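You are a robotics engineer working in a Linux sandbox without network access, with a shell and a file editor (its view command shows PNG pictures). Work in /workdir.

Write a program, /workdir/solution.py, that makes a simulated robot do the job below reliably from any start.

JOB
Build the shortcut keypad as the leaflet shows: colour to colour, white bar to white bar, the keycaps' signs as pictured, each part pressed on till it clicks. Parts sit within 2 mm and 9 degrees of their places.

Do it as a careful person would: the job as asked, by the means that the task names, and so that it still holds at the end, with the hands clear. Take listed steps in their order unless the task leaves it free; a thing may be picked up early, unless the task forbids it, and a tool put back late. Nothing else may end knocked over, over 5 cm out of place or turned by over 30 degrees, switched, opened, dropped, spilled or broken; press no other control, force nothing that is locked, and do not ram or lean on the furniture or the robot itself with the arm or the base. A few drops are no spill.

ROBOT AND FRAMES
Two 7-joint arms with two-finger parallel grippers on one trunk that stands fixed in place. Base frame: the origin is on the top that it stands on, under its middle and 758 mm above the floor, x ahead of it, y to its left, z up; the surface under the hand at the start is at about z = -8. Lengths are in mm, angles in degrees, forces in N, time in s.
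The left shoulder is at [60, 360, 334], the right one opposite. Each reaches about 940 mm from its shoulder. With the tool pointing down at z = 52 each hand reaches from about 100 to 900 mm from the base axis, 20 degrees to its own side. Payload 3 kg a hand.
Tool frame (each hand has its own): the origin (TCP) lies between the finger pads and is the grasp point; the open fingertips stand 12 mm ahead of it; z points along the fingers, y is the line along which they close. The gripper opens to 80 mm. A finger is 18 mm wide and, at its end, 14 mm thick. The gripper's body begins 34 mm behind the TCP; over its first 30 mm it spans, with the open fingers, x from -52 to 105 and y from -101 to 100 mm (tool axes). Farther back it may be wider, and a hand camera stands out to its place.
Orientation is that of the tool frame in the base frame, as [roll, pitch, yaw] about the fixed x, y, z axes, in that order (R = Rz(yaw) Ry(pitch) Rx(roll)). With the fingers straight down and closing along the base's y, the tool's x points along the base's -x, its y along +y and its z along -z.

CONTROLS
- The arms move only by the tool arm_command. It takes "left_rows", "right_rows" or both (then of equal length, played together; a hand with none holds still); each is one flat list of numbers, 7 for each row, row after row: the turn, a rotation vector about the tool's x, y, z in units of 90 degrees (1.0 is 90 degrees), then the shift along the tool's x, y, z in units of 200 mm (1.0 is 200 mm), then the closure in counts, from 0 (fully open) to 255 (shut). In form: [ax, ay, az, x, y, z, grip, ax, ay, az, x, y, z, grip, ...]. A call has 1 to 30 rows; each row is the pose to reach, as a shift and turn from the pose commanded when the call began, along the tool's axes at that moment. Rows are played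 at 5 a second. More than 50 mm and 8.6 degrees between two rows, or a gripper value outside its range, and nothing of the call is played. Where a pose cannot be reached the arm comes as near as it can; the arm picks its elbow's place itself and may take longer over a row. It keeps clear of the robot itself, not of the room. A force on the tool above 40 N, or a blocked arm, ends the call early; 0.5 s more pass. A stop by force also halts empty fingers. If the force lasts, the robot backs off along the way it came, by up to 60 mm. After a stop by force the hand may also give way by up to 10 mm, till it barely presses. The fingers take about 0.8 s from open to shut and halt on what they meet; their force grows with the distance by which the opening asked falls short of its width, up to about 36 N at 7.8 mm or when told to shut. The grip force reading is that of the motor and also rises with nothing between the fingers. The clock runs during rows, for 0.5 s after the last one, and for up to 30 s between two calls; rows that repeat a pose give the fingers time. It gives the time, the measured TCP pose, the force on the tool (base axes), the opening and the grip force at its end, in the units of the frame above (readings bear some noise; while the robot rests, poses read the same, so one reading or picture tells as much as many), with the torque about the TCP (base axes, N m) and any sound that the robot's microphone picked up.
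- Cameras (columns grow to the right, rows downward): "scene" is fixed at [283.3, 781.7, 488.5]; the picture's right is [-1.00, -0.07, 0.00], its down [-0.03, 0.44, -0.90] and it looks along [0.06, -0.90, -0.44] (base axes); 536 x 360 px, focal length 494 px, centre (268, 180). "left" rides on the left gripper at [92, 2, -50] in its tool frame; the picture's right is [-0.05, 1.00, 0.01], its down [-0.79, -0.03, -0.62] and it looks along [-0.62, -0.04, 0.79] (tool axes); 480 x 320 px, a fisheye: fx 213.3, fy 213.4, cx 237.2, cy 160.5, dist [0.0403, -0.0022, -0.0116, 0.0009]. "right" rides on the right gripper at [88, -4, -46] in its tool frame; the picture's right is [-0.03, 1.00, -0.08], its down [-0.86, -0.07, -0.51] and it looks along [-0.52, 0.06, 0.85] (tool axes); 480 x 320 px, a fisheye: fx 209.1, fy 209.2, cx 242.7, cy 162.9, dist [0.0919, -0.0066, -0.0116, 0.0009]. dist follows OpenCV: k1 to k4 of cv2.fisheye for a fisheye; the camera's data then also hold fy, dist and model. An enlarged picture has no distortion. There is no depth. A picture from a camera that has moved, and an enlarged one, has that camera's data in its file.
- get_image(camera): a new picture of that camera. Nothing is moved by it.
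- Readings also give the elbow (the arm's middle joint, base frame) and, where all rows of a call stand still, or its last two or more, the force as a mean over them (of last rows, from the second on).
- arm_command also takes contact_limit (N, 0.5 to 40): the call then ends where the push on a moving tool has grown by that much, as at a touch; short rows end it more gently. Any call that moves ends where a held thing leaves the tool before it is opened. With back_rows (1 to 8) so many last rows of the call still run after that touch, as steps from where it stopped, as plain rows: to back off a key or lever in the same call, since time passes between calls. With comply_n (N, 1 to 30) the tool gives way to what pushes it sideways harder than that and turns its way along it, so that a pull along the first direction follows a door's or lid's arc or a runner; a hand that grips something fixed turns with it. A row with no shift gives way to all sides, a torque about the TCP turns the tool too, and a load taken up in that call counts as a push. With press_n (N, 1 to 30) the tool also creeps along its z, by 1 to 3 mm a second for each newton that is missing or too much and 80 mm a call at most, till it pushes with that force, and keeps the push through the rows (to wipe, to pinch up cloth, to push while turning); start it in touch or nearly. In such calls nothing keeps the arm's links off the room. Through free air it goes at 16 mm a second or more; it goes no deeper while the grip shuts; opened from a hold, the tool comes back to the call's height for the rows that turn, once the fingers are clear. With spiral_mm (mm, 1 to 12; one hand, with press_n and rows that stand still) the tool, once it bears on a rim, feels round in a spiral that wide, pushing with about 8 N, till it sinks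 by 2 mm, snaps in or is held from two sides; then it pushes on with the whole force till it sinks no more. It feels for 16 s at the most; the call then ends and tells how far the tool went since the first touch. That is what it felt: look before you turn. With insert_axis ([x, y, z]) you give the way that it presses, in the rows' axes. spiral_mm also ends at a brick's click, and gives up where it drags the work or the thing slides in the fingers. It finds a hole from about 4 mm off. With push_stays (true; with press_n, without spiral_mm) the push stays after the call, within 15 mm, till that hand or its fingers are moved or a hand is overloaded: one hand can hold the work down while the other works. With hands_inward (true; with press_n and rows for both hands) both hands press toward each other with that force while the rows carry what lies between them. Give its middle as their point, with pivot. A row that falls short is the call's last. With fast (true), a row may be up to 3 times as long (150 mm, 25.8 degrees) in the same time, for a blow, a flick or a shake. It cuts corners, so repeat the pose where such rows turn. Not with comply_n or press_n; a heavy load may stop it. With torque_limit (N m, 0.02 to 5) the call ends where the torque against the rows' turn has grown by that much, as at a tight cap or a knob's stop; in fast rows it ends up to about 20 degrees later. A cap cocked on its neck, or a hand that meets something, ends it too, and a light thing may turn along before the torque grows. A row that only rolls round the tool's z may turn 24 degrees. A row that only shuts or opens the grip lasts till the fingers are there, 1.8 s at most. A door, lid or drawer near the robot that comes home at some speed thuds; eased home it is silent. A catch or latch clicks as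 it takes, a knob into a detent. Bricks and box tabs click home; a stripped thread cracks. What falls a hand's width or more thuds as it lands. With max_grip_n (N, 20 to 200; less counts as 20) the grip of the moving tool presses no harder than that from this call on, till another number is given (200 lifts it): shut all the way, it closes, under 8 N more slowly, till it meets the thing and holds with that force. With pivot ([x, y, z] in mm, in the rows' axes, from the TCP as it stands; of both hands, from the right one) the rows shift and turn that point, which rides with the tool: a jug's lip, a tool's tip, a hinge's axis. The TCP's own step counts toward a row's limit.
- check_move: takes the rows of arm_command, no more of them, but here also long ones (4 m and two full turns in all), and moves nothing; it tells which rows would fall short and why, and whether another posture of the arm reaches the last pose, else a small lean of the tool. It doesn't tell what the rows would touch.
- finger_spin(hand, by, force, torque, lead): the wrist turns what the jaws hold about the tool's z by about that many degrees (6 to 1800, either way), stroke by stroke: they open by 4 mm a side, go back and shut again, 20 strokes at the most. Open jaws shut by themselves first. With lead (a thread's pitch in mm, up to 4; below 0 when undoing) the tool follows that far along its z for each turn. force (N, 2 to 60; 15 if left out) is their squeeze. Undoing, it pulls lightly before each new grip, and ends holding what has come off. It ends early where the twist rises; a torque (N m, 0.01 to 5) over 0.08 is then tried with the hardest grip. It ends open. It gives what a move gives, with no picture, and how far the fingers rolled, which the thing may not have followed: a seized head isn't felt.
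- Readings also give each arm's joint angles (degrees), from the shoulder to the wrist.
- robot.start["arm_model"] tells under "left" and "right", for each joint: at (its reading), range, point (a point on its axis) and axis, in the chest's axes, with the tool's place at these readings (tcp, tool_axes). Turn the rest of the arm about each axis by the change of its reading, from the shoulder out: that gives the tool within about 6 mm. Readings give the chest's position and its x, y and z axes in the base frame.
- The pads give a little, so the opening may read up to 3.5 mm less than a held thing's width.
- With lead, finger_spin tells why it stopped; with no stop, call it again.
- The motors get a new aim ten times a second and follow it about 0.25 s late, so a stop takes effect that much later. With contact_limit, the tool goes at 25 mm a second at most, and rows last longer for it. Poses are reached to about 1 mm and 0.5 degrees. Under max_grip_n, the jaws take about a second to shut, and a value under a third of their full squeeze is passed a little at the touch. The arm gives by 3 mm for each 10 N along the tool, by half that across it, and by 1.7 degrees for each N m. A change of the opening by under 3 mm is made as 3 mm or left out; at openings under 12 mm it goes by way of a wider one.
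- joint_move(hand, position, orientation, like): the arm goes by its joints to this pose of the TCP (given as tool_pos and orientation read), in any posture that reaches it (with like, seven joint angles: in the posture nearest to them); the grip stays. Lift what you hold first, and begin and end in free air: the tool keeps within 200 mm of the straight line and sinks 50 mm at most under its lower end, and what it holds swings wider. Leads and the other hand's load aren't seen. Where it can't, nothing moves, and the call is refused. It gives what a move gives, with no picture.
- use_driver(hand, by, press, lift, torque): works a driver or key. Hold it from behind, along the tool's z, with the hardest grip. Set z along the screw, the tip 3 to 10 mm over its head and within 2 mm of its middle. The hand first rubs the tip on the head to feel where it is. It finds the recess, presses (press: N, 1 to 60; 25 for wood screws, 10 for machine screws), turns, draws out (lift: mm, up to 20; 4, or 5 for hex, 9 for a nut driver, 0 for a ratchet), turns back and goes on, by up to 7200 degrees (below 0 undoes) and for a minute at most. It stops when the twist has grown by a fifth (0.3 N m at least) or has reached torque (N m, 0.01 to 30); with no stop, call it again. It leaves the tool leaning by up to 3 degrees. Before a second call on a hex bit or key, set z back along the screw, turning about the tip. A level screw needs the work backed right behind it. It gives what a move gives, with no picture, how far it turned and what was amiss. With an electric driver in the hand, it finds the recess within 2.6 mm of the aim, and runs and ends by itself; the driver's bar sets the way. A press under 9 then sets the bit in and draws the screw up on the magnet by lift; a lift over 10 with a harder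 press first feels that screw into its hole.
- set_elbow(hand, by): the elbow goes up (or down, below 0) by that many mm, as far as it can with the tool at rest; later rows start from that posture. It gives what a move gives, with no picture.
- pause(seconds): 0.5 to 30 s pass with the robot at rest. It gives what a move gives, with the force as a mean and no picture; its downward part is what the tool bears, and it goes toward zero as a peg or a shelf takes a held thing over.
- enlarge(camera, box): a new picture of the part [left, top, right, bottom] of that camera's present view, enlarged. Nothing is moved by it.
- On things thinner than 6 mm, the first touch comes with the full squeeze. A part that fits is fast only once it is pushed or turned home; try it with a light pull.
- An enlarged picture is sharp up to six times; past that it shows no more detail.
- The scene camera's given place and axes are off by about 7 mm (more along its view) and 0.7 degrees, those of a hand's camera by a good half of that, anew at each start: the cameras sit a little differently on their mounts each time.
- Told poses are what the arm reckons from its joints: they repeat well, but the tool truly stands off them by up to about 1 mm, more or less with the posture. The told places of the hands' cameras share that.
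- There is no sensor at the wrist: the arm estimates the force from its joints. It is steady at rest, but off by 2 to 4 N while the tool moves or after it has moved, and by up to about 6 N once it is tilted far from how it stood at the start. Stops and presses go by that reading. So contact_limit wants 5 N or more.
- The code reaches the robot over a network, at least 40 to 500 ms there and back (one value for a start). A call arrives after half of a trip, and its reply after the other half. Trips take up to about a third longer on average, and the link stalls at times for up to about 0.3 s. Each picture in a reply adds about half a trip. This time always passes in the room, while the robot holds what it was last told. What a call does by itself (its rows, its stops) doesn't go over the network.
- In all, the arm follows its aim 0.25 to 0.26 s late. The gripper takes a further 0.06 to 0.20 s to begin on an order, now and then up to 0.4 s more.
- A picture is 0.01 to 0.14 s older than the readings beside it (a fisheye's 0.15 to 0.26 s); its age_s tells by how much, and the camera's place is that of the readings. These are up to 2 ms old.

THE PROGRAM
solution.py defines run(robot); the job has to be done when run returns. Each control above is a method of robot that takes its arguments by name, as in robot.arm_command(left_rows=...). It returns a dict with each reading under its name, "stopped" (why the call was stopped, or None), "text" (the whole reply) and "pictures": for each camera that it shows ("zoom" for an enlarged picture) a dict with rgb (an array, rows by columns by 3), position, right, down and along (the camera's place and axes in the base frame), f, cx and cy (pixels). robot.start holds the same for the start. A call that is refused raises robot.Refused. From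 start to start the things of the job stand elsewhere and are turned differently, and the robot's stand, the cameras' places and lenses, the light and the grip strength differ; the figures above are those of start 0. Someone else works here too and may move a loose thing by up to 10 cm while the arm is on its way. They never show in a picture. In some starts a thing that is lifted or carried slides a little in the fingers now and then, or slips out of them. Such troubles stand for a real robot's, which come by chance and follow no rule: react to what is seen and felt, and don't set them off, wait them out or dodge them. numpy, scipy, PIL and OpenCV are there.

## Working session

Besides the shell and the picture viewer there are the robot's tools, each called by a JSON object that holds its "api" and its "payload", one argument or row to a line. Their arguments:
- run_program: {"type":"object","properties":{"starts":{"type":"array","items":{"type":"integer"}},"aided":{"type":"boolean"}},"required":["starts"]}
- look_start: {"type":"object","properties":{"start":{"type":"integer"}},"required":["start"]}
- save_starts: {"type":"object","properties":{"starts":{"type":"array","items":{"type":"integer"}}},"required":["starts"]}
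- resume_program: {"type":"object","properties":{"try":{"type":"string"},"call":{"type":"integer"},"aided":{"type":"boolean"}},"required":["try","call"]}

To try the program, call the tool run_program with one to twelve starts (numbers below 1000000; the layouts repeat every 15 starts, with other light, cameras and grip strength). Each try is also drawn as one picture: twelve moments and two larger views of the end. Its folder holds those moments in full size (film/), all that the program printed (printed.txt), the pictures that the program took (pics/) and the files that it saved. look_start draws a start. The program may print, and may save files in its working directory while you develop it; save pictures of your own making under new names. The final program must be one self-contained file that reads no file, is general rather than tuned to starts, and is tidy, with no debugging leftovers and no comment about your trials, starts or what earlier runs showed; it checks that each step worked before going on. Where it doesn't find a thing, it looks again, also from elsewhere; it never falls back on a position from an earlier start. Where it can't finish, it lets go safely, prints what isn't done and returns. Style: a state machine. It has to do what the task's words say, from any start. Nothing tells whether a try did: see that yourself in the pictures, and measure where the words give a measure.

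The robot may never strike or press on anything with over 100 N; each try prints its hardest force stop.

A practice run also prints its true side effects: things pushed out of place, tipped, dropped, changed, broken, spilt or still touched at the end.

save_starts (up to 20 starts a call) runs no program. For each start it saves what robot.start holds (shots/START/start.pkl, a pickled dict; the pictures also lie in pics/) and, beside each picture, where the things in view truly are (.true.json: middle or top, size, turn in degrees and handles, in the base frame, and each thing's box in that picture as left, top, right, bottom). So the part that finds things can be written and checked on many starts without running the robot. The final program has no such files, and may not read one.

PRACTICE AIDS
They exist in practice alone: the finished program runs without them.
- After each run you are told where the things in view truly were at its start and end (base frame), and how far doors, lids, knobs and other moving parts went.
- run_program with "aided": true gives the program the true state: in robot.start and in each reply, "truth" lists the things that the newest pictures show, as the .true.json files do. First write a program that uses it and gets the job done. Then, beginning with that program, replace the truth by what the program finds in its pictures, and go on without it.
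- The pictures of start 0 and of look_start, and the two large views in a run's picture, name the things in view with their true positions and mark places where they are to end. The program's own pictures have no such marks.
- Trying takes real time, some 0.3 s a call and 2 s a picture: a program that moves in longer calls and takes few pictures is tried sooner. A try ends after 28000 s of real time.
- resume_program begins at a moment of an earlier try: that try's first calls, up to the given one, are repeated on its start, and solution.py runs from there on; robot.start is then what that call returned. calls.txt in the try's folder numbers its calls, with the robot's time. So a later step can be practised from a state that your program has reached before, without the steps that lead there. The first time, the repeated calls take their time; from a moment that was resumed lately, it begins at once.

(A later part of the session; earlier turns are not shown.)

```bash
cd /workdir && ls && wc -l src/*.py && cat src/a_*.py src/b_*.py src/c_*.py
```

```text
__pycache__
cal13.npy
cal13.pkl
dev.py
e.py
exp1.py
exp2.py
k1.py
lg.sh
lib0.py
m1.py
m2.py
meas.py
meas_case.py
mk.sh
mont.py
off.py
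pics
pm.py
rect.py
rp.py
runs
shots
sm.sh
solution.py
src
start0
sub.py
survey.py
t1.py
t2.py
t3.py
t4.py
t5.py
t6.py
t7.py
t8.py
t9.py
tab.py
v
views13.pkl
x1.py
x2.py
   83 src/a_geom.py
   79 src/b_shape.py
  105 src/c_kit.py
  215 src/d_fit.py
   94 src/e_spot.py
  161 src/f_arm.py
  153 src/g_bench.py
  156 src/h_plan.py
  437 src/i_job.py
 1483 total
import itertools
from collections import namedtuple

import cv2
import numpy as np
from numpy.lib.stride_tricks import sliding_window_view
from scipy.ndimage import gaussian_filter1d
from scipy.optimize import least_squares, linear_sum_assignment
from scipy.spatial import ConvexHull, cKDTree
from scipy.spatial.transform import Rotation


# ---------------------------------------------------------------- geometry

inv = np.linalg.inv
norm = np.linalg.norm


def unit(v):
    v = np.asarray(v, float)
    return v / np.maximum(np.linalg.norm(v, axis=-1, keepdims=True), 1e-9)


def wrap(angle, period=360.0):
    return (angle + period / 2) % period - period / 2


def frame(shift=(0, 0, 0), turn=(0, 0, 0)):
    """A 4 x 4 pose from a shift (mm) and a rotation vector (degrees)."""
    pose = np.eye(4)
    pose[:3, :3] = cv2.Rodrigues(np.radians(np.asarray(turn, float)))[0]
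    pose[:3, 3] = shift
    return pose


def upright(position, yaw):
    return frame(position, (0, 0, yaw))


def scaled(size):
    return np.diag([size, size, size, 1.0])


def apply(pose, points):
    return np.asarray(points, float) @ pose[:3, :3].T + pose[:3, 3]


def turn_of(pose):
    return Rotation.from_matrix(pose[:3, :3]).as_rotvec(degrees=True)


def yaw_of(pose):
    return np.degrees(np.arctan2(pose[1, 0] - pose[0, 1], pose[0, 0] + pose[1, 1]))


def tilt_of(pose):
    return np.degrees(np.arccos(np.clip(pose[2, 2], -1, 1)))


def bearing(v):
    return np.degrees(np.arctan2(v[1], v[0]))


def raised(pose, by):
    return frame((0, 0, by)) @ pose


def at_height(pose, z):
    return raised(pose, z - pose[2, 3])


def spun(pose, yaw):
    return pose @ upright((0, 0, 0), yaw)


def alike(first, second, distance, angle):
    step = inv(first) @ second
    return norm(step[:3, 3]) <= distance and np.trace(step[:3, :3]) >= 1 + 2 * np.cos(np.radians(angle))


def around(point, radius):
    return point + radius * np.vstack([np.eye(3), -np.eye(3)])


# ---------------------------------------------------------------- edge models

PAINT = {"red": (190, 52, 48), "green": (55, 160, 75), "yellow": (210, 170, 42),
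         "blue": (45, 90, 200), "orange": (215, 103, 47), "purple": (118, 68, 180),
         "white": (235, 235, 235), "dark": (68, 68, 70), "black": (30, 30, 32)}
CHROMA = unit([[2, -1, -1], [0, 1, -1]]).T.astype(np.float32)


def chroma_of(colour):
    return 0.8 * np.log(np.add(PAINT[colour], 20.0)) @ CHROMA


def contrast(inside, outside="dark"):
    """Direction, in log colour, of the step into a paint from another; in hue if they have one, as glare leaves that."""
    step = np.log(np.add(PAINT[inside], 20.0) / np.add(PAINT[outside], 20.0))
    return unit(step if inside in ("white", "black") else step - step.mean())


def oblong(width, depth, z, x=0.0, y=0.0):
    return np.array([[x + a * width / 2, y + b * depth / 2, z]
                     for a, b in ((-1, -1), (1, -1), (1, 1), (-1, 1))])


def disc(radius, z, x=0.0, y=0.0, sides=32):
    a = np.arange(sides) * 2 * np.pi / sides
    return np.c_[x + radius * np.cos(a), y + radius * np.sin(a), np.full(sides, z)]


def cross(span, stroke, z):
    arm = np.array([[stroke, -stroke, 0], [span, -stroke, 0], [span, stroke, 0]]) / 2
    return np.vstack([apply(upright((0, 0, z), a), arm) for a in (0, 90, 180, 270)])


class Shape:
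    """Points along a thing's edges, and the convex solids that can hide edges."""

    def __init__(self, spacing):
        self.spacing = spacing
        self.tints = [None]
        self.solids = []
        self.corners = np.zeros((0, 3))
        self.table = np.zeros((0, 18))

    def edge(self, a, b, inward, faces, tint, rounding=0.0, crease=True):
        if tint not in self.tints:
            self.tints.append(tint)
        a, b = np.asarray(a, float), np.asarray(b, float)
        count = max(1, int(norm(b - a) / self.spacing))
        rest = np.r_[unit(b - a), unit(inward), faces[0], faces[1], self.tints.index(tint), rounding, crease]
        rows = [np.r_[a + (b - a) * (k + 1) / (count + 1), rest] for k in range(count)]
        self.table = np.vstack([self.table, rows])

    def mark(self, corners, tint=None):
        """A flat marking; its corners run anticlockwise as seen from outside."""
        following = np.roll(corners, -1, axis=0)
        face = unit(np.cross(corners, following).sum(0))
        for a, b in zip(corners, following):
            self.edge(a, b, np.cross(face, b - a), (face, face), tint)

    def solid(self, rings, tint=None, rounding=0.0, creases=False, edges=True):
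        """A convex body through level rings of corners, lowest first."""
        corners = np.vstack(rings)
        self.corners = np.vstack([self.corners, corners])
        walls = np.unique(ConvexHull(corners).equations.round(5), axis=0)
        self.solids.append(walls)
        if not edges:
            return
        middle, n = corners.mean(0), len(rings[0])
        faces = [unit(np.cross(np.roll(low, -1, axis=0) - low, high - low)) for low, high in zip(rings, rings[1:])]
        faces = [np.tile([0, 0, -1.0], (n, 1))] + faces + [np.tile([0, 0, 1.0], (n, 1))]
        for k, ring in enumerate(rings):
            for i in range(n):
                a, b = ring[i], ring[(i + 1) % n]
                self.edge(a, b, middle - a, (faces[k][i], faces[k + 1][i]), tint, rounding, creases)
                if k:
                    self.edge(rings[k - 1][i], a, middle - a, (faces[k][i - 1], faces[k][i]),
                              tint, rounding, creases and n == 4)



# ---------------------------------------------------------------- the kit
# Sizes are nominal (mm); the kit's true size is measured. The case's frame lies in its printed marks, on the
# green socket, with x toward the knobs. A part's frame lies in its foot and is parallel to it once the part sits.

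SOCKETS = {"yellow": (31.0, 0.0), "green": (0.0, 0.0), "red": (-31.0, 0.0),
           "purple": (31.0, -40.68), "orange": (0.0, -40.68), "blue": (-31.0, -40.68)}
SLOT = (0.0, 39.6)
SHAFTS = ((72.66, 25.18), (72.66, -31.01))
MARKS = oblong(92, 114, 0, 0, 1)
CASE_TOP = oblong(144.9, 119.6, -0.3, 21.4, -4.09)
CASE_RIM = np.vstack([*np.linspace(CASE_TOP, np.roll(CASE_TOP, 1, 0), 30), *(disc(3, 12, *xy, 8) for xy in SHAFTS)])


def case_shape():
    shape = Shape(3.1)
    for colour, (x, y) in SOCKETS.items():
        shape.mark(oblong(22.75, 22.75, 0, x, y), (colour, "dark"))
        shape.mark(oblong(17.93, 17.93, 0, x, y), ("dark", colour))
        shape.mark(oblong(8.8, 2.8, 0, x, y + 14.05), ("white", "dark"))
    shape.mark(oblong(15.6, 2.8, 0, 0, 52.79), ("white", "dark"))
    shape.solid([CASE_TOP - (0, 0, 20), CASE_TOP], edges=False)
    for x, y in SHAFTS:
        shape.solid([disc(3.2, z, x, y, 8) for z in (-0.3, 12.56)], edges=False)
    return shape


def switch_shape(colour):
    shape = Shape(1.37)
    shape.solid([oblong(15.19, 15.19, 4.7), oblong(15.19, 15.19, 9.71), oblong(11.95, 11.95, 11.29)], (colour,))
    shape.solid([oblong(5.88, 5.88, 11.29), oblong(5.88, 5.88, 14.26), oblong(4.44, 4.44, 14.94)], creases=True)
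    shape.solid([oblong(13.59, 13.59, z) for z in (0, 4.7)], edges=False)
    shape.mark(oblong(11.95, 11.95, 11.29))
    shape.mark(cross(3.81, 0.91, 15.1), ("black", colour))
    shape.mark(oblong(8.76, 2.4, 11.45, 0, 4.64), ("white", colour))
    shape.mark(apply(frame((0, 7.7, 7.42), (-90, 0, 0)), oblong(8.9, 3.55, 0)), ("white", colour))
    return shape


def cap_shape(colour):
    shape, z = Shape(1.27), 11.24
    shape.solid([oblong(16.13, 16.13, 0.5), oblong(13.08, 13.08, 10.5)], (colour,), 0.5)
    signs = {"red": [oblong(5.89, 5.89, z)], "green": [np.array([[-2.11, -2.93, z], [2.77, 0, z], [-2.11, 2.93, z]])],
             "yellow": [oblong(2.0, 6.27, z, x) for x in (-1.93, 1.93)], "blue": [oblong(7.8, 1.98, z)],
             "orange": [cross(7.8, 1.98, z)], "purple": [disc(3.2, z, sides=20)]}
    for sign in signs[colour]:
        shape.mark(sign, ("white", colour))
    return shape


def knob_shape():
    shape = Shape(1.5)
    shape.solid([disc(10.2, 0), disc(10.2, 14.71), disc(9.37, 15.52)], creases=True)
    return shape


def display_shape():
    shape = Shape(1.63)
    shape.solid([oblong(39.47, 18.33, z) for z in (6.77, 13.93)], None, 0.5, True)
    shape.solid([oblong(23.0, 5.6, z) for z in (0, 6.3)], edges=False)
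    shape.mark(oblong(15.52, 2.77, 14.8, 0, 6.98), ("white", "dark"))
    shape.mark(oblong(34.92, 12.21, 14.8, 0, -1.73))
    return shape


def finger_shape(gap):
    shape = Shape(1.0)
    for side in (-1, 1):
        pad = [oblong(20, 15, z, 0, side * (gap / 2 + 7)) for z in (12.5, -6)]
        shape.solid(pad, edges=False)
        shape.solid([pad[1], oblong(26, 24, -36, 0, side * (gap / 2 + 30))], edges=False)
    return shape


class Thing:
    """Something with an edge model; pose is where it was last seen, found whether that still holds."""

    def __init__(self, name, shape):
        self.name, self.shape = name, shape
        self.extent = np.ptp(shape.corners, axis=0)
        self.middle = shape.corners.min(0) + self.extent / 2
        self.pose = None
        self.found = False


class Part(Thing):
    """seat: its foot's place in the case's frame; period: the turn after which it looks the same;
    hold: the fingertips' height over its foot; travel: how far it goes in from the first possible touch."""

    def __init__(self, kind, colour, shape, seat, period, hold, travel):
        super().__init__(f"{colour} {kind}" if colour else kind, shape)
        self.kind, self.colour = kind, colour
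        self.seat, self.period, self.hold, self.travel = np.array(seat), period, hold, travel
        self.round = period < 90
        self.seated = False


def leaflet_steps():
    """The parts in the leaflet's order: display, switches and keycaps row by row, knobs."""
    periods = {"green": 360, "yellow": 180, "blue": 180}
    return ([Part("display", None, display_shape(), (*SLOT, -6.1), 360, 7.6, 5.8)]
            + [Part("switch", c, switch_shape(c), (*xy, -4.9), 360, 6.6, 4.6) for c, xy in SOCKETS.items()]
            + [Part("keycap", c, cap_shape(c), (*xy, 6.6), periods.get(c, 90), 0.4, 3.5) for c, xy in SOCKETS.items()]
            + [Part("knob", None, knob_shape(), (*xy, 2.45), 30, 3.0, 10.3) for xy in SHAFTS])
```

```bash
cd /workdir && cat src/d_*.py src/e_*.py
```

```text
# ---------------------------------------------------------------- pictures and model fitting

def camera_pose(picture):
    left, _, right = np.linalg.svd(np.array([picture["right"], picture["down"], picture["along"]], float).T)
    pose = frame(picture["position"])
    pose[:3, :3] = left @ right
    return pose


class Mount:
    """Where a hand's camera sits on the tool: as told, and as calibrated."""

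    def __init__(self, told):
        self.told = told
        self.true = told.copy()
        self.calibrated = False


class View:
    """An enlarged, and so undistorted, picture of a hand's camera."""

    def __init__(self, picture, mount, gap):
        self.rgb = np.ascontiguousarray(picture["rgb"], np.uint8)
        self.f = picture["f"]
        self.centre = np.array([picture["cx"], picture["cy"]]) - 0.5
        self.size = np.array(self.rgb.shape[1::-1])
        self.mount, self.gap = mount, gap
        self.tool = camera_pose(picture) @ inv(mount.told)
        self.log = np.log(self.rgb.astype(np.float32) + np.float32(6 + 0.15 * self.rgb.mean()))

    @property
    def camera(self):
        return self.tool @ self.mount.true

    def pixels(self, local):
        return local[..., :2] / np.maximum(local[..., 2:], 1.0) * self.f + self.centre

    def project(self, points):
        return self.pixels(apply(inv(self.camera), points))

    def on_level(self, pixels, z):
        """Where the rays through these pixels meet the height z."""
        flat = (np.asarray(pixels, float) - self.centre) / self.f
        camera = self.camera
        rays = np.concatenate([flat, np.ones_like(flat[..., :1])], -1) @ camera[:3, :3].T
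        return camera[:3, 3] + rays * (z - camera[2, 3]) / np.minimum(rays[..., 2:], -1e-3)

    def shows(self, pixels, margin=3):
        return ((pixels > margin) & (pixels < self.size - 1 - margin)).all(-1)


def hidden(points, eye, solids):
    """Which points lie behind one of the convex solids, seen from the eye."""
    behind = np.zeros(len(points), bool)
    for walls in solids:
        start = points @ walls[:, :3].T + walls[:, 3] + 0.1
        rise = walls[:, :3] @ eye + walls[:, 3] + 0.1 - start
        meets = -start / np.where(abs(rise) < 1e-9, 1e-9, rise)
        behind |= np.where(rise < 0, meets, 0).max(1, initial=0) < np.where(rise >= 0, meets, 1).min(1, initial=1)
    return behind


class Outline:
    """The edge points of a shape that a view shows; poses are in the camera's frame."""

    def __init__(self, view, shape, pose, blockers=()):
        table, eye = shape.table, inv(pose)[:3, 3]
        sight = unit(eye - table[:, :3])
        first, second = (table[:, 9:12] * sight).sum(1) > 0.03, (table[:, 12:15] * sight).sum(1) > 0.03
        keep = (first != second) | (first & (table[:, 17] > 0))
        keep[keep] = ~hidden(table[keep, :3], eye, shape.solids)
        for other, other_pose in blockers:
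            back = inv(other_pose)
            keep[keep] = ~hidden(apply(back @ pose, table[keep, :3]), back[:3, 3], other.solids)
        self.unhidden = int(keep.sum())
        keep[keep] = view.shows(view.pixels(apply(pose, table[keep, :3])))
        table, sight, rim = table[keep], sight[keep], (first != second)[keep]
        across = unit(np.cross(table[:, 3:6], sight))
        across *= np.sign((across * table[:, 6:9]).sum(1))[:, None]
        bulge = np.where(rim[:, None], -across, unit(table[:, 9:12] + table[:, 12:15]))
        self.view = view
        self.points = table[:, :3] + bulge * table[:, 16:17]
        self.tint = table[:, 15].astype(int)
        self.tints = shape.tints
        self.pixels = self.at(pose)
        along = unit(view.pixels(apply(pose, self.points + 0.1 * table[:, 3:6])) - self.pixels)
        normals = along[:, ::-1] * (1, -1)
        inward = view.pixels(apply(pose, self.points + 0.1 * across)) - self.pixels
        self.normals = normals * np.sign((normals * inward).sum(1))[:, None]
        depth = apply(pose, self.points)[:, 2].mean() if len(table) else pose[2, 3]
        self.px_per_mm = view.f / max(depth, 20.0)

    def at(self, pose):
        return self.view.pixels(apply(pose, self.points))

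    def snap(self, reach):
        """Looks across each edge, up to reach pixels, for the picture's own edge."""
        if not len(self.points):
            self.targets, self.found = self.pixels, np.zeros(0, bool)
            return
        steps = np.arange(-np.ceil(reach) - 4, np.ceil(reach) + 4.1, 0.5)
        along = self.normals[:, ::-1] * (1, -1)
        profile = 0
        for side in np.linspace(-1, 1, 7) * np.clip(0.4 * self.px_per_mm, 1, 4):
            grid = ((self.pixels + side * along)[:, None] + steps[:, None] * self.normals[:, None]).astype(np.float32)
            profile = profile + cv2.remap(self.view.log, grid, None, cv2.INTER_LINEAR, borderMode=cv2.BORDER_REPLICATE)
        slope = gaussian_filter1d(profile, 2.0, axis=1, order=1) * (2 / 7)
        wanted = np.array([contrast(*t) if t else np.zeros(3) for t in self.tints])[self.tint]
        steep = norm(slope, axis=2)
        strength = np.sqrt(steep * np.where(self.tint[:, None] > 0, (slope * wanted[:, None]).sum(2).clip(0), steep))
        middle, inner = strength[:, 1:-1], steps[1:-1]
        peaks = (middle >= strength[:, :-2]) & (middle >= strength[:, 2:]) & (abs(inner) <= reach)
        merit = peaks * middle ** 0.7 * np.exp(-0.7 * (inner / reach) ** 2)
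        k, rows = merit.argmax(1) + 1, np.arange(len(merit))
        before, top, after = strength[rows, k - 1], strength[rows, k], strength[rows, k + 1]
        offset = steps[k] + 0.25 * np.clip((before - after) / np.minimum(before - 2 * top + after, -1e-9), -1, 1)
        self.targets = self.pixels + offset[:, None] * self.normals
        self.found = peaks[rows, k - 1] & (top > 0.025)

    def errors(self, pose):
        return ((self.at(pose) - self.targets) * self.normals).sum(1)[self.found]

    def agreement(self, pose):
        """The share of the edge points that lie on an edge of the picture; small marks weigh more."""
        close = abs(self.errors(pose)) < max(0.8, 0.2 * self.px_per_mm)
        weights = np.maximum(np.bincount(self.tint), 10.0)[self.tint] ** -0.7
        return weights[self.found][close].sum() / max(weights.sum(), 2)

    def chroma(self, colour):
        """The colour that the picture has just inside the edges of this paint."""
        painted = np.array([tint is not None and tint[0] == colour for tint in self.tints])[self.tint]
        inside = (self.pixels + 1.2 * self.px_per_mm * self.normals)[painted]
        columns, rows = np.clip(np.rint(inside), 0, self.view.size - 1).astype(int).T
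        return np.median(self.view.log[rows, columns] @ CHROMA, axis=0) if len(inside) else np.zeros(2)


def refine(terms, poses_of, start, spread, reaches=(1.0, 0.6, 0.4, 0.4), centre=None):
    """Moves the parameters till the shapes' edges lie on the pictures' edges.

    terms: (view, shape, blockers); poses_of(parameters) gives each term's pose in its camera's frame;
    spread: how far each parameter is expected to lie from centre (zero if left out).
    Gives the parameters and each term's agreement.
    """
    x, spread = np.array(start, float), np.asarray(spread, float)
    centre = np.zeros(len(x)) if centre is None else centre
    for reach in reaches:
        outlines = [Outline(view, shape, pose, blockers) for (view, shape, blockers), pose in zip(terms, poses_of(x))]
        noise, tolerance = [], []
        for outline in outlines:
            pixels = max(reach * outline.px_per_mm, 1.5 + reach)
            outline.snap(pixels)
            noise += [max(0.7, 0.12 * outline.px_per_mm)] * outline.found.sum()
            tolerance += [pixels / 4] * outline.found.sum()

        def errors(at):
            return np.concatenate([outline.errors(pose) for outline, pose in zip(outlines, poses_of(at))])

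        now = errors(x)
        slopes = np.array([(errors(x + 1e-3 * step) - now) / 1e-3 for step in np.eye(len(x))]).T
        change = np.zeros(len(x))
        for _ in range(6):
            weight = 1 / (1 + ((now + slopes @ change) / tolerance) ** 2) ** 2 / np.square(noise)
            change = -np.linalg.solve(slopes.T * weight @ slopes + np.diag(spread ** -2),
                                      slopes.T @ (weight * now) + (x - centre) / spread ** 2)
        x += change
    return x, [outline.agreement(pose) for outline, pose in zip(outlines, poses_of(x))]


def edge_maps(image, tints):
    """For each tint and each of 16 directions, how much of an edge each pixel has (0 to 1)."""
    image = cv2.GaussianBlur(image, (0, 0), 0.7)
    gx, gy = cv2.Sobel(image, cv2.CV_32F, 1, 0, scale=0.125), cv2.Sobel(image, cv2.CV_32F, 0, 1, scale=0.125)
    maps = np.zeros((len(tints), 16) + image.shape[:2], np.float32)
    for i, tint in enumerate(tints):
        wanted = contrast(*tint).astype(np.float32) if tint else None
        dx, dy = (gx @ wanted, gy @ wanted) if tint else (gx, gy)
        slopes = [dx * float(np.cos(k * np.pi / 8)) + dy * float(np.sin(k * np.pi / 8)) for k in range(8)]
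        slopes = slopes + [-s for s in slopes] if tint else [norm(s, axis=2) for s in slopes] * 2
        for k in range(16):
            excess = np.maximum(slopes[k] - abs(slopes[(k + 4) % 16]), 0)
            maps[i, k] = excess / (excess + 0.08)
    return maps


def search(view, shape, guesses, reach, grain, blockers=()):
    """Slides each guessed pose (camera frame) over the picture, up to reach mm in steps of grain mm.

    Gives (score, index of the guess, shift in pixels), best first.
    """
    outlines = [Outline(view, shape, guess, blockers) for guess in guesses]
    seen = [outline for outline in outlines if len(outline.points) >= 8]
    if not seen:
        return []
    shrink = max(1.0, grain * seen[0].px_per_mm)
    half = int(np.ceil(reach * seen[0].px_per_mm / shrink))
    every = np.vstack([outline.pixels for outline in seen])
    corner = every.min(0) - (half + 2) * shrink
    extent = np.ceil((every.max(0) - corner) / shrink).astype(int) + half + 3
    warp = np.array([[shrink, 0, corner[0]], [0, shrink, corner[1]]])
    image = cv2.warpAffine(cv2.GaussianBlur(view.log, (0, 0), 0.4 * shrink), warp, (int(extent[0]), int(extent[1])),
                           flags=cv2.INTER_LINEAR | cv2.WARP_INVERSE_MAP, borderMode=cv2.BORDER_REPLICATE)
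    windows = sliding_window_view(edge_maps(image, shape.tints), (2 * half + 1,) * 2, axis=(2, 3))
    results = []
    for index, outline in enumerate(outlines):
        if len(outline.points) < 8:
            continue
        some = np.unique(np.linspace(0, len(outline.points) - 1, 160).astype(int))
        cell = np.rint((outline.pixels[some] - corner) / shrink).astype(int) - half
        way = np.rint(bearing(outline.normals[some].T) / 22.5).astype(int) % 16
        votes = windows[outline.tint[some], way, cell[:, 1], cell[:, 0]].mean(0)
        row, column = np.unravel_index(votes.argmax(), votes.shape)
        results.append((float(votes[row, column]), index, (np.array([column, row]) - half) * shrink))
    return sorted(results, key=lambda result: -result[0])



# ---------------------------------------------------------------- spotting things from far

def blurred(image, sigma):
    return cv2.GaussianBlur(image, (0, 0), sigma)


class TopView:
    """A view redrawn as seen from straight above, true to size at the height z."""

    GRAIN = 2.0

    def __init__(self, view, z):
        middle = view.on_level(view.size / 2, z)[:2]
        corners = view.on_level(view.size * oblong(1, 1, 0, 0.5, 0.5)[:, :2], z)[:, :2].clip(middle - 350, middle + 350)
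        x, y = np.meshgrid(*(np.arange(low, high, self.GRAIN) for low, high in zip(corners.min(0), corners.max(0))))
        self.places = np.dstack([x, y, np.full_like(x, z)])
        pixels = view.project(self.places).astype(np.float32)
        smooth = blurred(view.log, 0.4 * self.GRAIN * view.f / (view.camera[2, 3] - z))
        self.log = cv2.remap(smooth, pixels, None, cv2.INTER_LINEAR, borderMode=cv2.BORDER_REPLICATE)
        self.chroma = self.log @ CHROMA - np.median(view.log @ CHROMA, axis=(0, 1)).clip(-0.12, 0.08)
        self.valid = view.shows(pixels)

    def moved(self, image, offset):
        """At each place, what the image holds this far (mm) from it."""
        warp = np.c_[np.eye(2), -np.rint(offset[:2] / self.GRAIN)]
        return cv2.warpAffine(image, warp, image.shape[1::-1], flags=cv2.INTER_NEAREST, borderMode=cv2.BORDER_REPLICATE)

    def peaks(self, score, least):
        score = (score * self.valid).astype(np.float32)
        return list(zip(*np.nonzero((score >= cv2.dilate(score, np.ones((15, 15)))) & (score > least))))

    def cases(self):
        """(score, pose) wherever the six colours lie as on the case."""
        wanted = np.array([unit(chroma_of(colour)) for colour in SOCKETS])
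        wanted = ((wanted - wanted.mean(0)) / norm(wanted - wanted.mean(0))).astype(np.float32)
        chroma, yaws, scores = blurred(self.chroma, 6 / self.GRAIN), range(0, 360, 5), []
        for yaw in yaws:
            seen = np.array([self.moved(chroma, apply(upright((0, 0, 0), yaw), (*xy, 0))) for xy in SOCKETS.values()])
            seen -= seen.mean(0)
            scores.append(np.einsum("kijc,kc->ij", seen, wanted) / np.sqrt(np.einsum("kijc,kijc->ij", seen, seen) + 0.02))
        best, which = np.max(scores, 0), np.argmax(scores, 0)
        return [(best[at], upright(self.places[at], yaws[which[at]])) for at in self.peaks(best, 0.55)]

    def parts(self, part):
        """(score, pose) wherever a patch of the part's colour and size stands out."""
        chroma = blurred(self.chroma, 3 / self.GRAIN)
        log = blurred(self.log - 0.85 * self.log.mean(2, keepdims=True), 2.5 / self.GRAIN)
        if part.colour:
            paint = chroma_of(part.colour)
            likeness = np.exp(-(chroma @ (unit(paint)[::-1] * (1, -1)) / 0.17) ** 2)
            likeness *= np.clip(chroma @ paint / (0.8 * paint @ paint), 0, 1) ** 2
        else:
            likeness = np.exp(-(norm(chroma - (-0.03, -0.06), axis=2) / 0.2) ** 2)
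        steps = [norm(self.moved(log, offset) - log, axis=2) for offset in disc(part.extent[0] / 2 + 6, 0, sides=12)]
        apart = np.sort(steps, axis=0)[:8].mean(0)
        score = likeness * apart / (apart + 0.25)
        return [(score[at], frame(self.places[at])) for at in self.peaks(score, 0.08)]


def stereo_points(views):
    """Points on the edges of whatever stands about, by matching views from different places."""
    greys, masks = [], []
    for view in views:
        grey = blurred(view.log.mean(2), 0.8)
        greys.append(grey - blurred(grey, 3))
        mask = np.ones(grey.shape, np.uint8)
        corners = view.pixels(apply(inv(view.mount.true), finger_shape(view.gap).corners))
        for finger in np.split(corners.clip(-5000, 5000).astype(np.int32), 2):
            cv2.fillConvexPoly(mask, cv2.convexHull(finger), 0)
        masks.append(cv2.erode(mask, np.ones((15, 15))))
    clouds = []
    for view, grey, mask in zip(views, greys, masks):
        texture, eye = blurred(grey ** 2, 2.5), view.camera[2, 3]
        heights = eye - 1 / np.linspace(1 / (eye + 50), 1 / (0.35 * eye), 200)
        square, costs = view.size / 2 + oblong(100, 100, 0)[:, :2], []
        for z in heights:
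            misfits = []
            for other, other_grey, other_mask in zip(views, greys, masks):
                if other is not view:
                    warp = cv2.getPerspectiveTransform(np.float32(other.project(view.on_level(square, z))), np.float32(square))
                    seen = cv2.warpPerspective(np.where(other_mask, other_grey, 3), warp, grey.shape[::-1], borderValue=3)
                    misfits.append(np.minimum(blurred((seen - grey) ** 2, 2.5) / (texture + 1e-6), 1))
            costs.append(np.uint8(255 * (np.sum(misfits, 0) - np.max(misfits, 0)) / (len(misfits) - 1)))
        rows, columns = np.nonzero((mask > 0) & (texture > 0.007 ** 2))
        costs = np.array([cost[rows, columns] for cost in costs]).T
        best = costs.argmin(1)
        rival = np.where(abs(np.arange(len(heights)) - best[:, None]) > 4, costs, 255).min(1)
        sure = (costs.min(1) < 64) & (costs.min(1) < 0.4 * rival)
        clouds.append(view.on_level(np.c_[columns, rows][sure], heights[best[sure], None]))
    points = np.vstack(clouds)
    witnesses = sum(cKDTree(cloud).query(points)[0] < 4 for cloud in clouds if len(cloud))
    return np.unique(np.rint(points[witnesses >= 2] / 3), axis=0) * 3
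```

```bash
cd /workdir && cat src/f_*.py src/g_*.py
```

```text
# ---------------------------------------------------------------- arms

DOWN = np.diag([-1.0, 1.0, -1.0, 1.0])
FINGERTIP = 12.0
STIFFNESS = 3.3


def tool_pose(position, heading, tilt=0.0):
    """Fingers down, the camera looking toward heading; a tilt turns its look further down."""
    return upright(position, heading) @ frame(turn=(0, tilt, 0)) @ DOWN


class Trouble(Exception):
    """A step did not work out."""


class Arm:
    def __init__(self, robot, side):
        self.robot, self.side = robot, side
        self.reading = robot.start
        model = robot.start["arm_model"][side]
        self.shoulder = np.add(robot.start["chest position"], model["point"][0])[:2]
        self.wrist_sense = np.sign(model["axis"][6][2])
        self.easy_heading = np.mean(model["range"][6]) * self.wrist_sense
        self.lens = robot.start["pictures"][side]
        self.mount = Mount(inv(self.pose) @ camera_pose(self.lens))
        self.opening = self.gap
        self.clicked = False

    @property
    def pose(self):
        pose = frame(self.reading[self.side + "_tool_pos"])
        pose[:3, :3] = Rotation.from_euler("xyz", self.reading[self.side + "_orientation"], degrees=True).as_matrix()
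        return pose

    @property
    def gap(self):
        return self.reading[self.side + "_finger_gap"]

    @property
    def force(self):
        return np.array(self.reading[self.side + "_wrist_force"])

    @property
    def holding(self):
        return self.opening == 0 and self.gap > 4

    def radius(self, point):
        return norm(point[..., :2] - self.shoulder, axis=-1)

    def twist(self, pose):
        """How far the wrist is turned from the middle of its range at this pose."""
        return wrap(yaw_of(pose @ DOWN) - bearing(pose[:2, 3] - self.shoulder) - self.easy_heading)

    def path(self, *stations, step=35.0, turn=8.0):
        """Poses from here through the stations, within the wrist's range and clear of the arm's own foot."""
        twist = self.reading[self.side + "_joint angles"][6] * self.wrist_sense - self.easy_heading
        ends, poses = [], []
        for pose in (self.pose,) + stations:
            change = wrap(self.twist(pose) - twist)
            twist = self.twist(pose) if ends and abs(change) > 20 else twist + change
            heading = bearing(pose[:2, 3] - self.shoulder) + self.easy_heading + twist
            ends.append(np.r_[pose[:3, 3], heading, turn_of(upright((0, 0, 0), -heading) @ pose @ DOWN)])
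        for start, end in zip(ends, ends[1:]):
            span = end - start
            count = int(max(norm(span[:3]) / step, norm(span[3:]) / turn)) + 1
            closest = min(self.radius(start), self.radius(end), 300)
            for now in start + np.outer(np.arange(1, count + 1) / count, span):
                now[:2] = self.shoulder + unit(now[:2] - self.shoulder) * max(self.radius(now), closest)
                poses.append(upright(now[:3], now[3]) @ frame(turn=now[4:]) @ DOWN)
        return poses

    def rows(self, poses):
        back, closure = inv(self.pose), round(255 * (1 - np.clip(self.opening, 0, 80) / 80))
        numbers, last = [], np.zeros(3)
        for step in back @ np.array(poses):
            turn = turn_of(step)
            last = min(turn, turn - 360 * unit(turn), key=lambda either: norm(either - last))
            numbers += [float(v) for v in (*last / 90, *step[:3, 3] / 200, closure)]
        return {self.side + "_rows": numbers}

    def play(self, poses, **options):
        """Plays the poses as rows; gives the reason if they were stopped."""
        for first in range(0, len(poses), 30):
            self.reading = self.robot.arm_command(**self.rows(poses[first:first + 30]), **options)
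            self.clicked |= any(word in str(self.reading.get("heard")) for word in ("snap", "click"))
            if self.reading["stopped"]:
                break
        return self.reading["stopped"]

    def reaches(self, *stations):
        """Whether the arm can pass through these poses from where it is."""
        poses = self.path(*stations)
        try:
            return "short" not in self.robot.check_move(**self.rows(poses[::-(len(poses) // 30 + 1)][::-1]))["text"]
        except self.robot.Refused:
            return False

    def go(self, *stations, step=35.0, slack=4):
        """Moves through free air by way of these poses and settles at the last, within slack mm and degrees."""
        stopped = self.play(self.path(*stations, stations[-1], step=step))
        if stopped:
            raise Trouble(stopped)
        if not alike(self.pose, stations[-1], slack, slack):
            raise Trouble("the arm fell short of its pose")

    def centre(self, goal, tolerance):
        """Brings the tool right over the goal by little hops, as the motors ignore smaller moves."""
        for _ in range(3):
            if norm((self.pose - goal)[:2, 3]) < tolerance:
                break
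            over = at_height(goal, self.pose[2, 3])
            self.go(raised(over, 2), over)

    def rise(self, by, **options):
        """Goes straight up (or down) in short rows, touching or not; gives the reason if it was stopped."""
        end = raised(self.pose, by)
        return self.play(self.path(end, end, step=max(1.0, abs(by) / 8)), **options)

    def feel(self):
        """Feels round for the way in, and pushes in lightly."""
        self.play([self.pose] * 6, press_n=12, spiral_mm=2, insert_axis=[float(v) for v in -self.pose[2, :3]])

    def press(self, force, lowest):
        """Pushes straight down, harder by steps, till something clicks or this force or height is reached."""
        for _ in range(7):
            missing = force - self.force[2]
            if self.clicked or missing < 2 or self.pose[2, 3] < lowest or self.rise(-np.clip(missing, 4, 7) / STIFFNESS):
                break

    def ease(self):
        """Takes the push off."""
        self.rise(max(self.force[2] - 1, 0) / STIFFNESS)

    def open(self, opening):
        self.opening = opening
        self.play([self.pose] * 2)

    def look(self, points):
        """An enlarged picture that shows these points."""
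        local = apply(inv(self.pose @ self.mount.true), points)
        local[:, 2] = np.maximum(local[:, 2], 0.5 * norm(local[:, :2], axis=1))
        lens, size = self.lens, np.array(self.lens["rgb"].shape[1::-1])
        matrix = np.array([[lens["f"], 0, lens["cx"]], [0, lens["fy"], lens["cy"]], [0, 0, 1]])
        pixels = cv2.fisheye.projectPoints(local[None], np.zeros(3), np.zeros(3), matrix,
                                           np.array(lens["dist"], float))[0][0]
        low = np.clip(pixels.min(0), 0, size - 40)
        high = np.clip(pixels.max(0), low + 40, size)
        reply = self.robot.enlarge(camera=self.side, box=[int(v) for v in (*low, *high)])
        return View(reply["pictures"]["zoom"], self.mount, self.gap)

    def aimed(self, target, distance, heading, tilt):
        """The tool pose at which the camera looks at the target from this distance."""
        camera = tool_pose((0, 0, 0), heading, tilt) @ self.mount.true
        return tool_pose(target - camera[:3, 3] - distance * camera[:3, 2], heading, tilt)

    def parked(self):
        """A pose high over the shoulder, out of the other arm's way."""
        return tool_pose((self.shoulder[0] + 150, self.shoulder[1], 700), 0)


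# ---------------------------------------------------------------- what is known of the desk

SURE = 0.5
STANDING = (5, 5, 3, 0.1, 0.1, 10)
LOOSE = (5, 5, 5, 5, 5, 10)


class Bench:
    def __init__(self):
        self.case = Thing("case", case_shape())
        self.parts = leaflet_steps()
        self.size = 1.0
        self.level = 15.0
        self.touched = False
        self.room = np.zeros((0, 3))
        self.paints = {colour: chroma_of(colour) for colour in SOCKETS}

    def points(self, pose, nominal):
        return apply(pose, np.multiply(nominal, self.size))

    def centre(self, thing):
        return self.points(thing.pose, thing.middle)

    def seat(self, part):
        return self.case.pose @ frame(part.seat * self.size)

    def hub(self):
        """The middle of the work."""
        places = np.array([self.centre(thing) for thing in self.parts + [self.case]])
        return (places.min(0) + places.max(0)) / 2

    def place_case(self, pose):
        self.case.pose, self.case.found = upright(pose[:3, 3], yaw_of(pose)), True
        for part in self.parts:
            if part.seated:
                part.pose = self.seat(part)

    def seen(self, view, pose):
        return inv(view.camera) @ pose @ scaled(self.size)

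    def blockers(self, view, thing):
        """The fingers and the other parts in the view."""
        others = [part for part in self.parts if part.found and part is not thing
                  and view.shows(view.project(self.centre(part)), -250)]
        return [(finger_shape(view.gap), inv(view.mount.true))] + [(p.shape, self.seen(view, p.pose)) for p in others]

    def settle(self, view, thing, guess, spread, reaches=(1.2, 0.7, 0.4, 0.4)):
        """The pose near the guess that fits the view, and how well (0 to 1)."""
        spread = np.array(spread, float)
        if thing is not self.case and thing.round:
            spread[5] = 0.01
        x, (agreement,) = refine([(view, thing.shape, self.blockers(view, thing))],
                                 lambda x: [self.seen(view, guess @ frame(x[:3], x[3:]))], np.zeros(6), spread, reaches)
        return guess @ frame(x[:3], x[3:]), agreement

    def find(self, view, thing, guesses, reach, spread, tries=1, grain=0.7):
        """Like settle, for the best of many guesses that may be up to reach mm off; a tie goes to the first guess."""
        ranked = search(view, thing.shape, [self.seen(view, guess) for guess in guesses], reach, grain,
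                        self.blockers(view, thing))
        starts = []
        for _, index, shift in ranked:
            if len(starts) < tries and not any(alike(guesses[index], start, np.inf, 40) for start in starts):
                middle = self.points(guesses[index], thing.shape.table[:, :3].mean(0))
                starts.append(frame(view.on_level(view.project(middle) + shift, middle[2]) - middle) @ guesses[index])
        fits = [self.settle(view, thing, start, spread, (1.7 * grain, grain, 0.5, 0.4)) for start in starts]
        fits.append(self.settle(view, thing, guesses[0], spread, (0.7, 0.5, 0.4)))
        return max(fits, key=lambda fit: fit[1] + 0.04 * alike(fit[0], guesses[0], np.inf, 20))

    def off_colour(self, view, part, pose):
        """What it costs the fit that the hue at this pose is not that of the part's socket."""
        if not part.colour:
            return 0
        chroma = Outline(view, part.shape, self.seen(view, pose), self.blockers(view, part)).chroma(part.colour)
        wanted = self.paints[part.colour]
        return (norm(chroma - wanted * np.clip(chroma @ wanted / (wanted @ wanted), 0.4, 2)) / 0.6) ** 2

    def share_out(self, parts, sightings):
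        """Gives each of the parts a place of its own from the sightings, (part, merit, pose), where there is one."""
        taken = [other.pose for other in self.parts if other.found and other not in parts]
        places, merits, poses = [], np.zeros((len(parts), len(sightings))), {}
        for part, merit, pose in sorted(sightings, key=lambda sighting: sighting[1]):
            if not any(alike(pose, other, 10, 180) for other in taken):
                column = next((k for k, place in enumerate(places) if alike(place, pose, 10, 180)), len(places))
                places[column:column + 1] = [pose]
                merits[parts.index(part), column], poses[part, column] = merit, pose
        columns = dict(zip(*linear_sum_assignment(-merits)))
        for row, part in enumerate(parts):
            part.found = (part, columns.get(row)) in poses
            part.pose = poses.get((part, columns.get(row)), part.pose)

    def find_case(self, view, guess, reach, yaws):
        """The case near a rough guess, whatever its distance."""
        sight = guess[:3, 3] - view.camera[:3, 3]
        guesses = [frame(sight * farther) @ spun(guess, yaw) for yaw in yaws for farther in np.linspace(-0.12, 0.12, 9)]
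        pose, _ = self.find(view, self.case, guesses, reach, (20, 20, 20, 0.5, 0.5, 5), grain=1.2)
        return self.settle(view, self.case, pose, (20, 20, 20, 1, 1, 5))

    def track_case(self, view, reach):
        """Updates the case from a close view; it counts as lost if it isn't within reach mm."""
        pose, agreement = self.find(view, self.case, [at_height(self.case.pose, self.level)], reach,
                                    (3, 3, 0.03, 0.02, 0.02, 2))
        if agreement < SURE:
            self.case.found = False
            raise Trouble("the case is not where it was")
        self.place_case(pose)

    def calibrate(self, mount, sightings):
        """Finds the camera's true mount and the case's pose and size from (view, the case in that camera's frame)."""
        views, guess, sample = [view for view, _ in sightings], self.case.pose, self.case.shape.table[::10, :3]
        spread = np.r_[4, 4, 4, 0.5, 0.5, 0.5, 15, 15, 15, 9, 5, [0.3, 0.3, 0.3, 0.05, 0.05, 0.05] * len(views)]

        def poses_of(x):
            case = guess @ upright(x[6:9], x[9]) @ scaled(1 + x[10] / 100)
            return [inv(view.tool @ frame(play[:3], play[3:]) @ mount.told @ frame(x[:3], x[3:6])) @ case
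                    for view, play in zip(views, x[11:].reshape(-1, 6))]

        def misfit(x):
            offsets = [view.pixels(apply(pose, sample)) - view.pixels(apply(sighted, sample))
                       for pose, (view, sighted) in zip(poses_of(x), sightings)]
            return np.r_[3 * np.ravel(offsets), x / spread]

        x = least_squares(misfit, np.zeros(len(spread)), x_scale=spread, max_nfev=20).x
        terms = [(view, self.case.shape, self.blockers(view, self.case)) for view in views]
        x, agreements = refine(terms, poses_of, x, spread, (0.6, 0.4))
        if min(agreements) < 0.8 * SURE or abs(x[11:]).max() > 1.5:
            raise Trouble("the views of the case disagree")
        mount.true, mount.calibrated = mount.told @ frame(x[:3], x[3:6]), True
        self.size = 1 + x[10] / 100
        self.place_case(guess @ upright(x[6:9], x[9]))
        outlines = [Outline(view, shape, pose, blockers) for (view, shape, blockers), pose in zip(terms, poses_of(x))]
        if self.touched:
            felt, self.level = self.level, self.case.pose[2, 3]
            self.correct_height(mount, felt - self.level)
        else:
            self.level = self.case.pose[2, 3]
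            self.paints = {colour: np.median([outline.chroma(colour) for outline in outlines], 0) for colour in SOCKETS}

    def correct_height(self, mount, error):
        mount.true = raised(mount.true, -error)
        self.level += error
        self.place_case(raised(self.case.pose, error))

    def stand_off(self, view, part, pose):
        """How far a part seen at this pose has yet to go into its seat; None if it hasn't entered it."""
        seat = self.seat(part)
        middle = self.points(pose, part.middle)
        sight, offset = unit(middle - view.camera[:3, 3]), middle - self.points(seat, part.middle)
        offset -= sight * np.clip(offset[:2] @ sight[:2] / (sight[:2] @ sight[:2]), -2.5, 2.5)
        turn = inv(seat) @ pose
        turned = max(tilt_of(turn), 0 if part.round else abs(wrap(yaw_of(turn), part.period)))
        return offset[2] if norm(offset[:2]) < 1.2 and turned < 8 and offset[2] < part.travel - 0.8 else None
```

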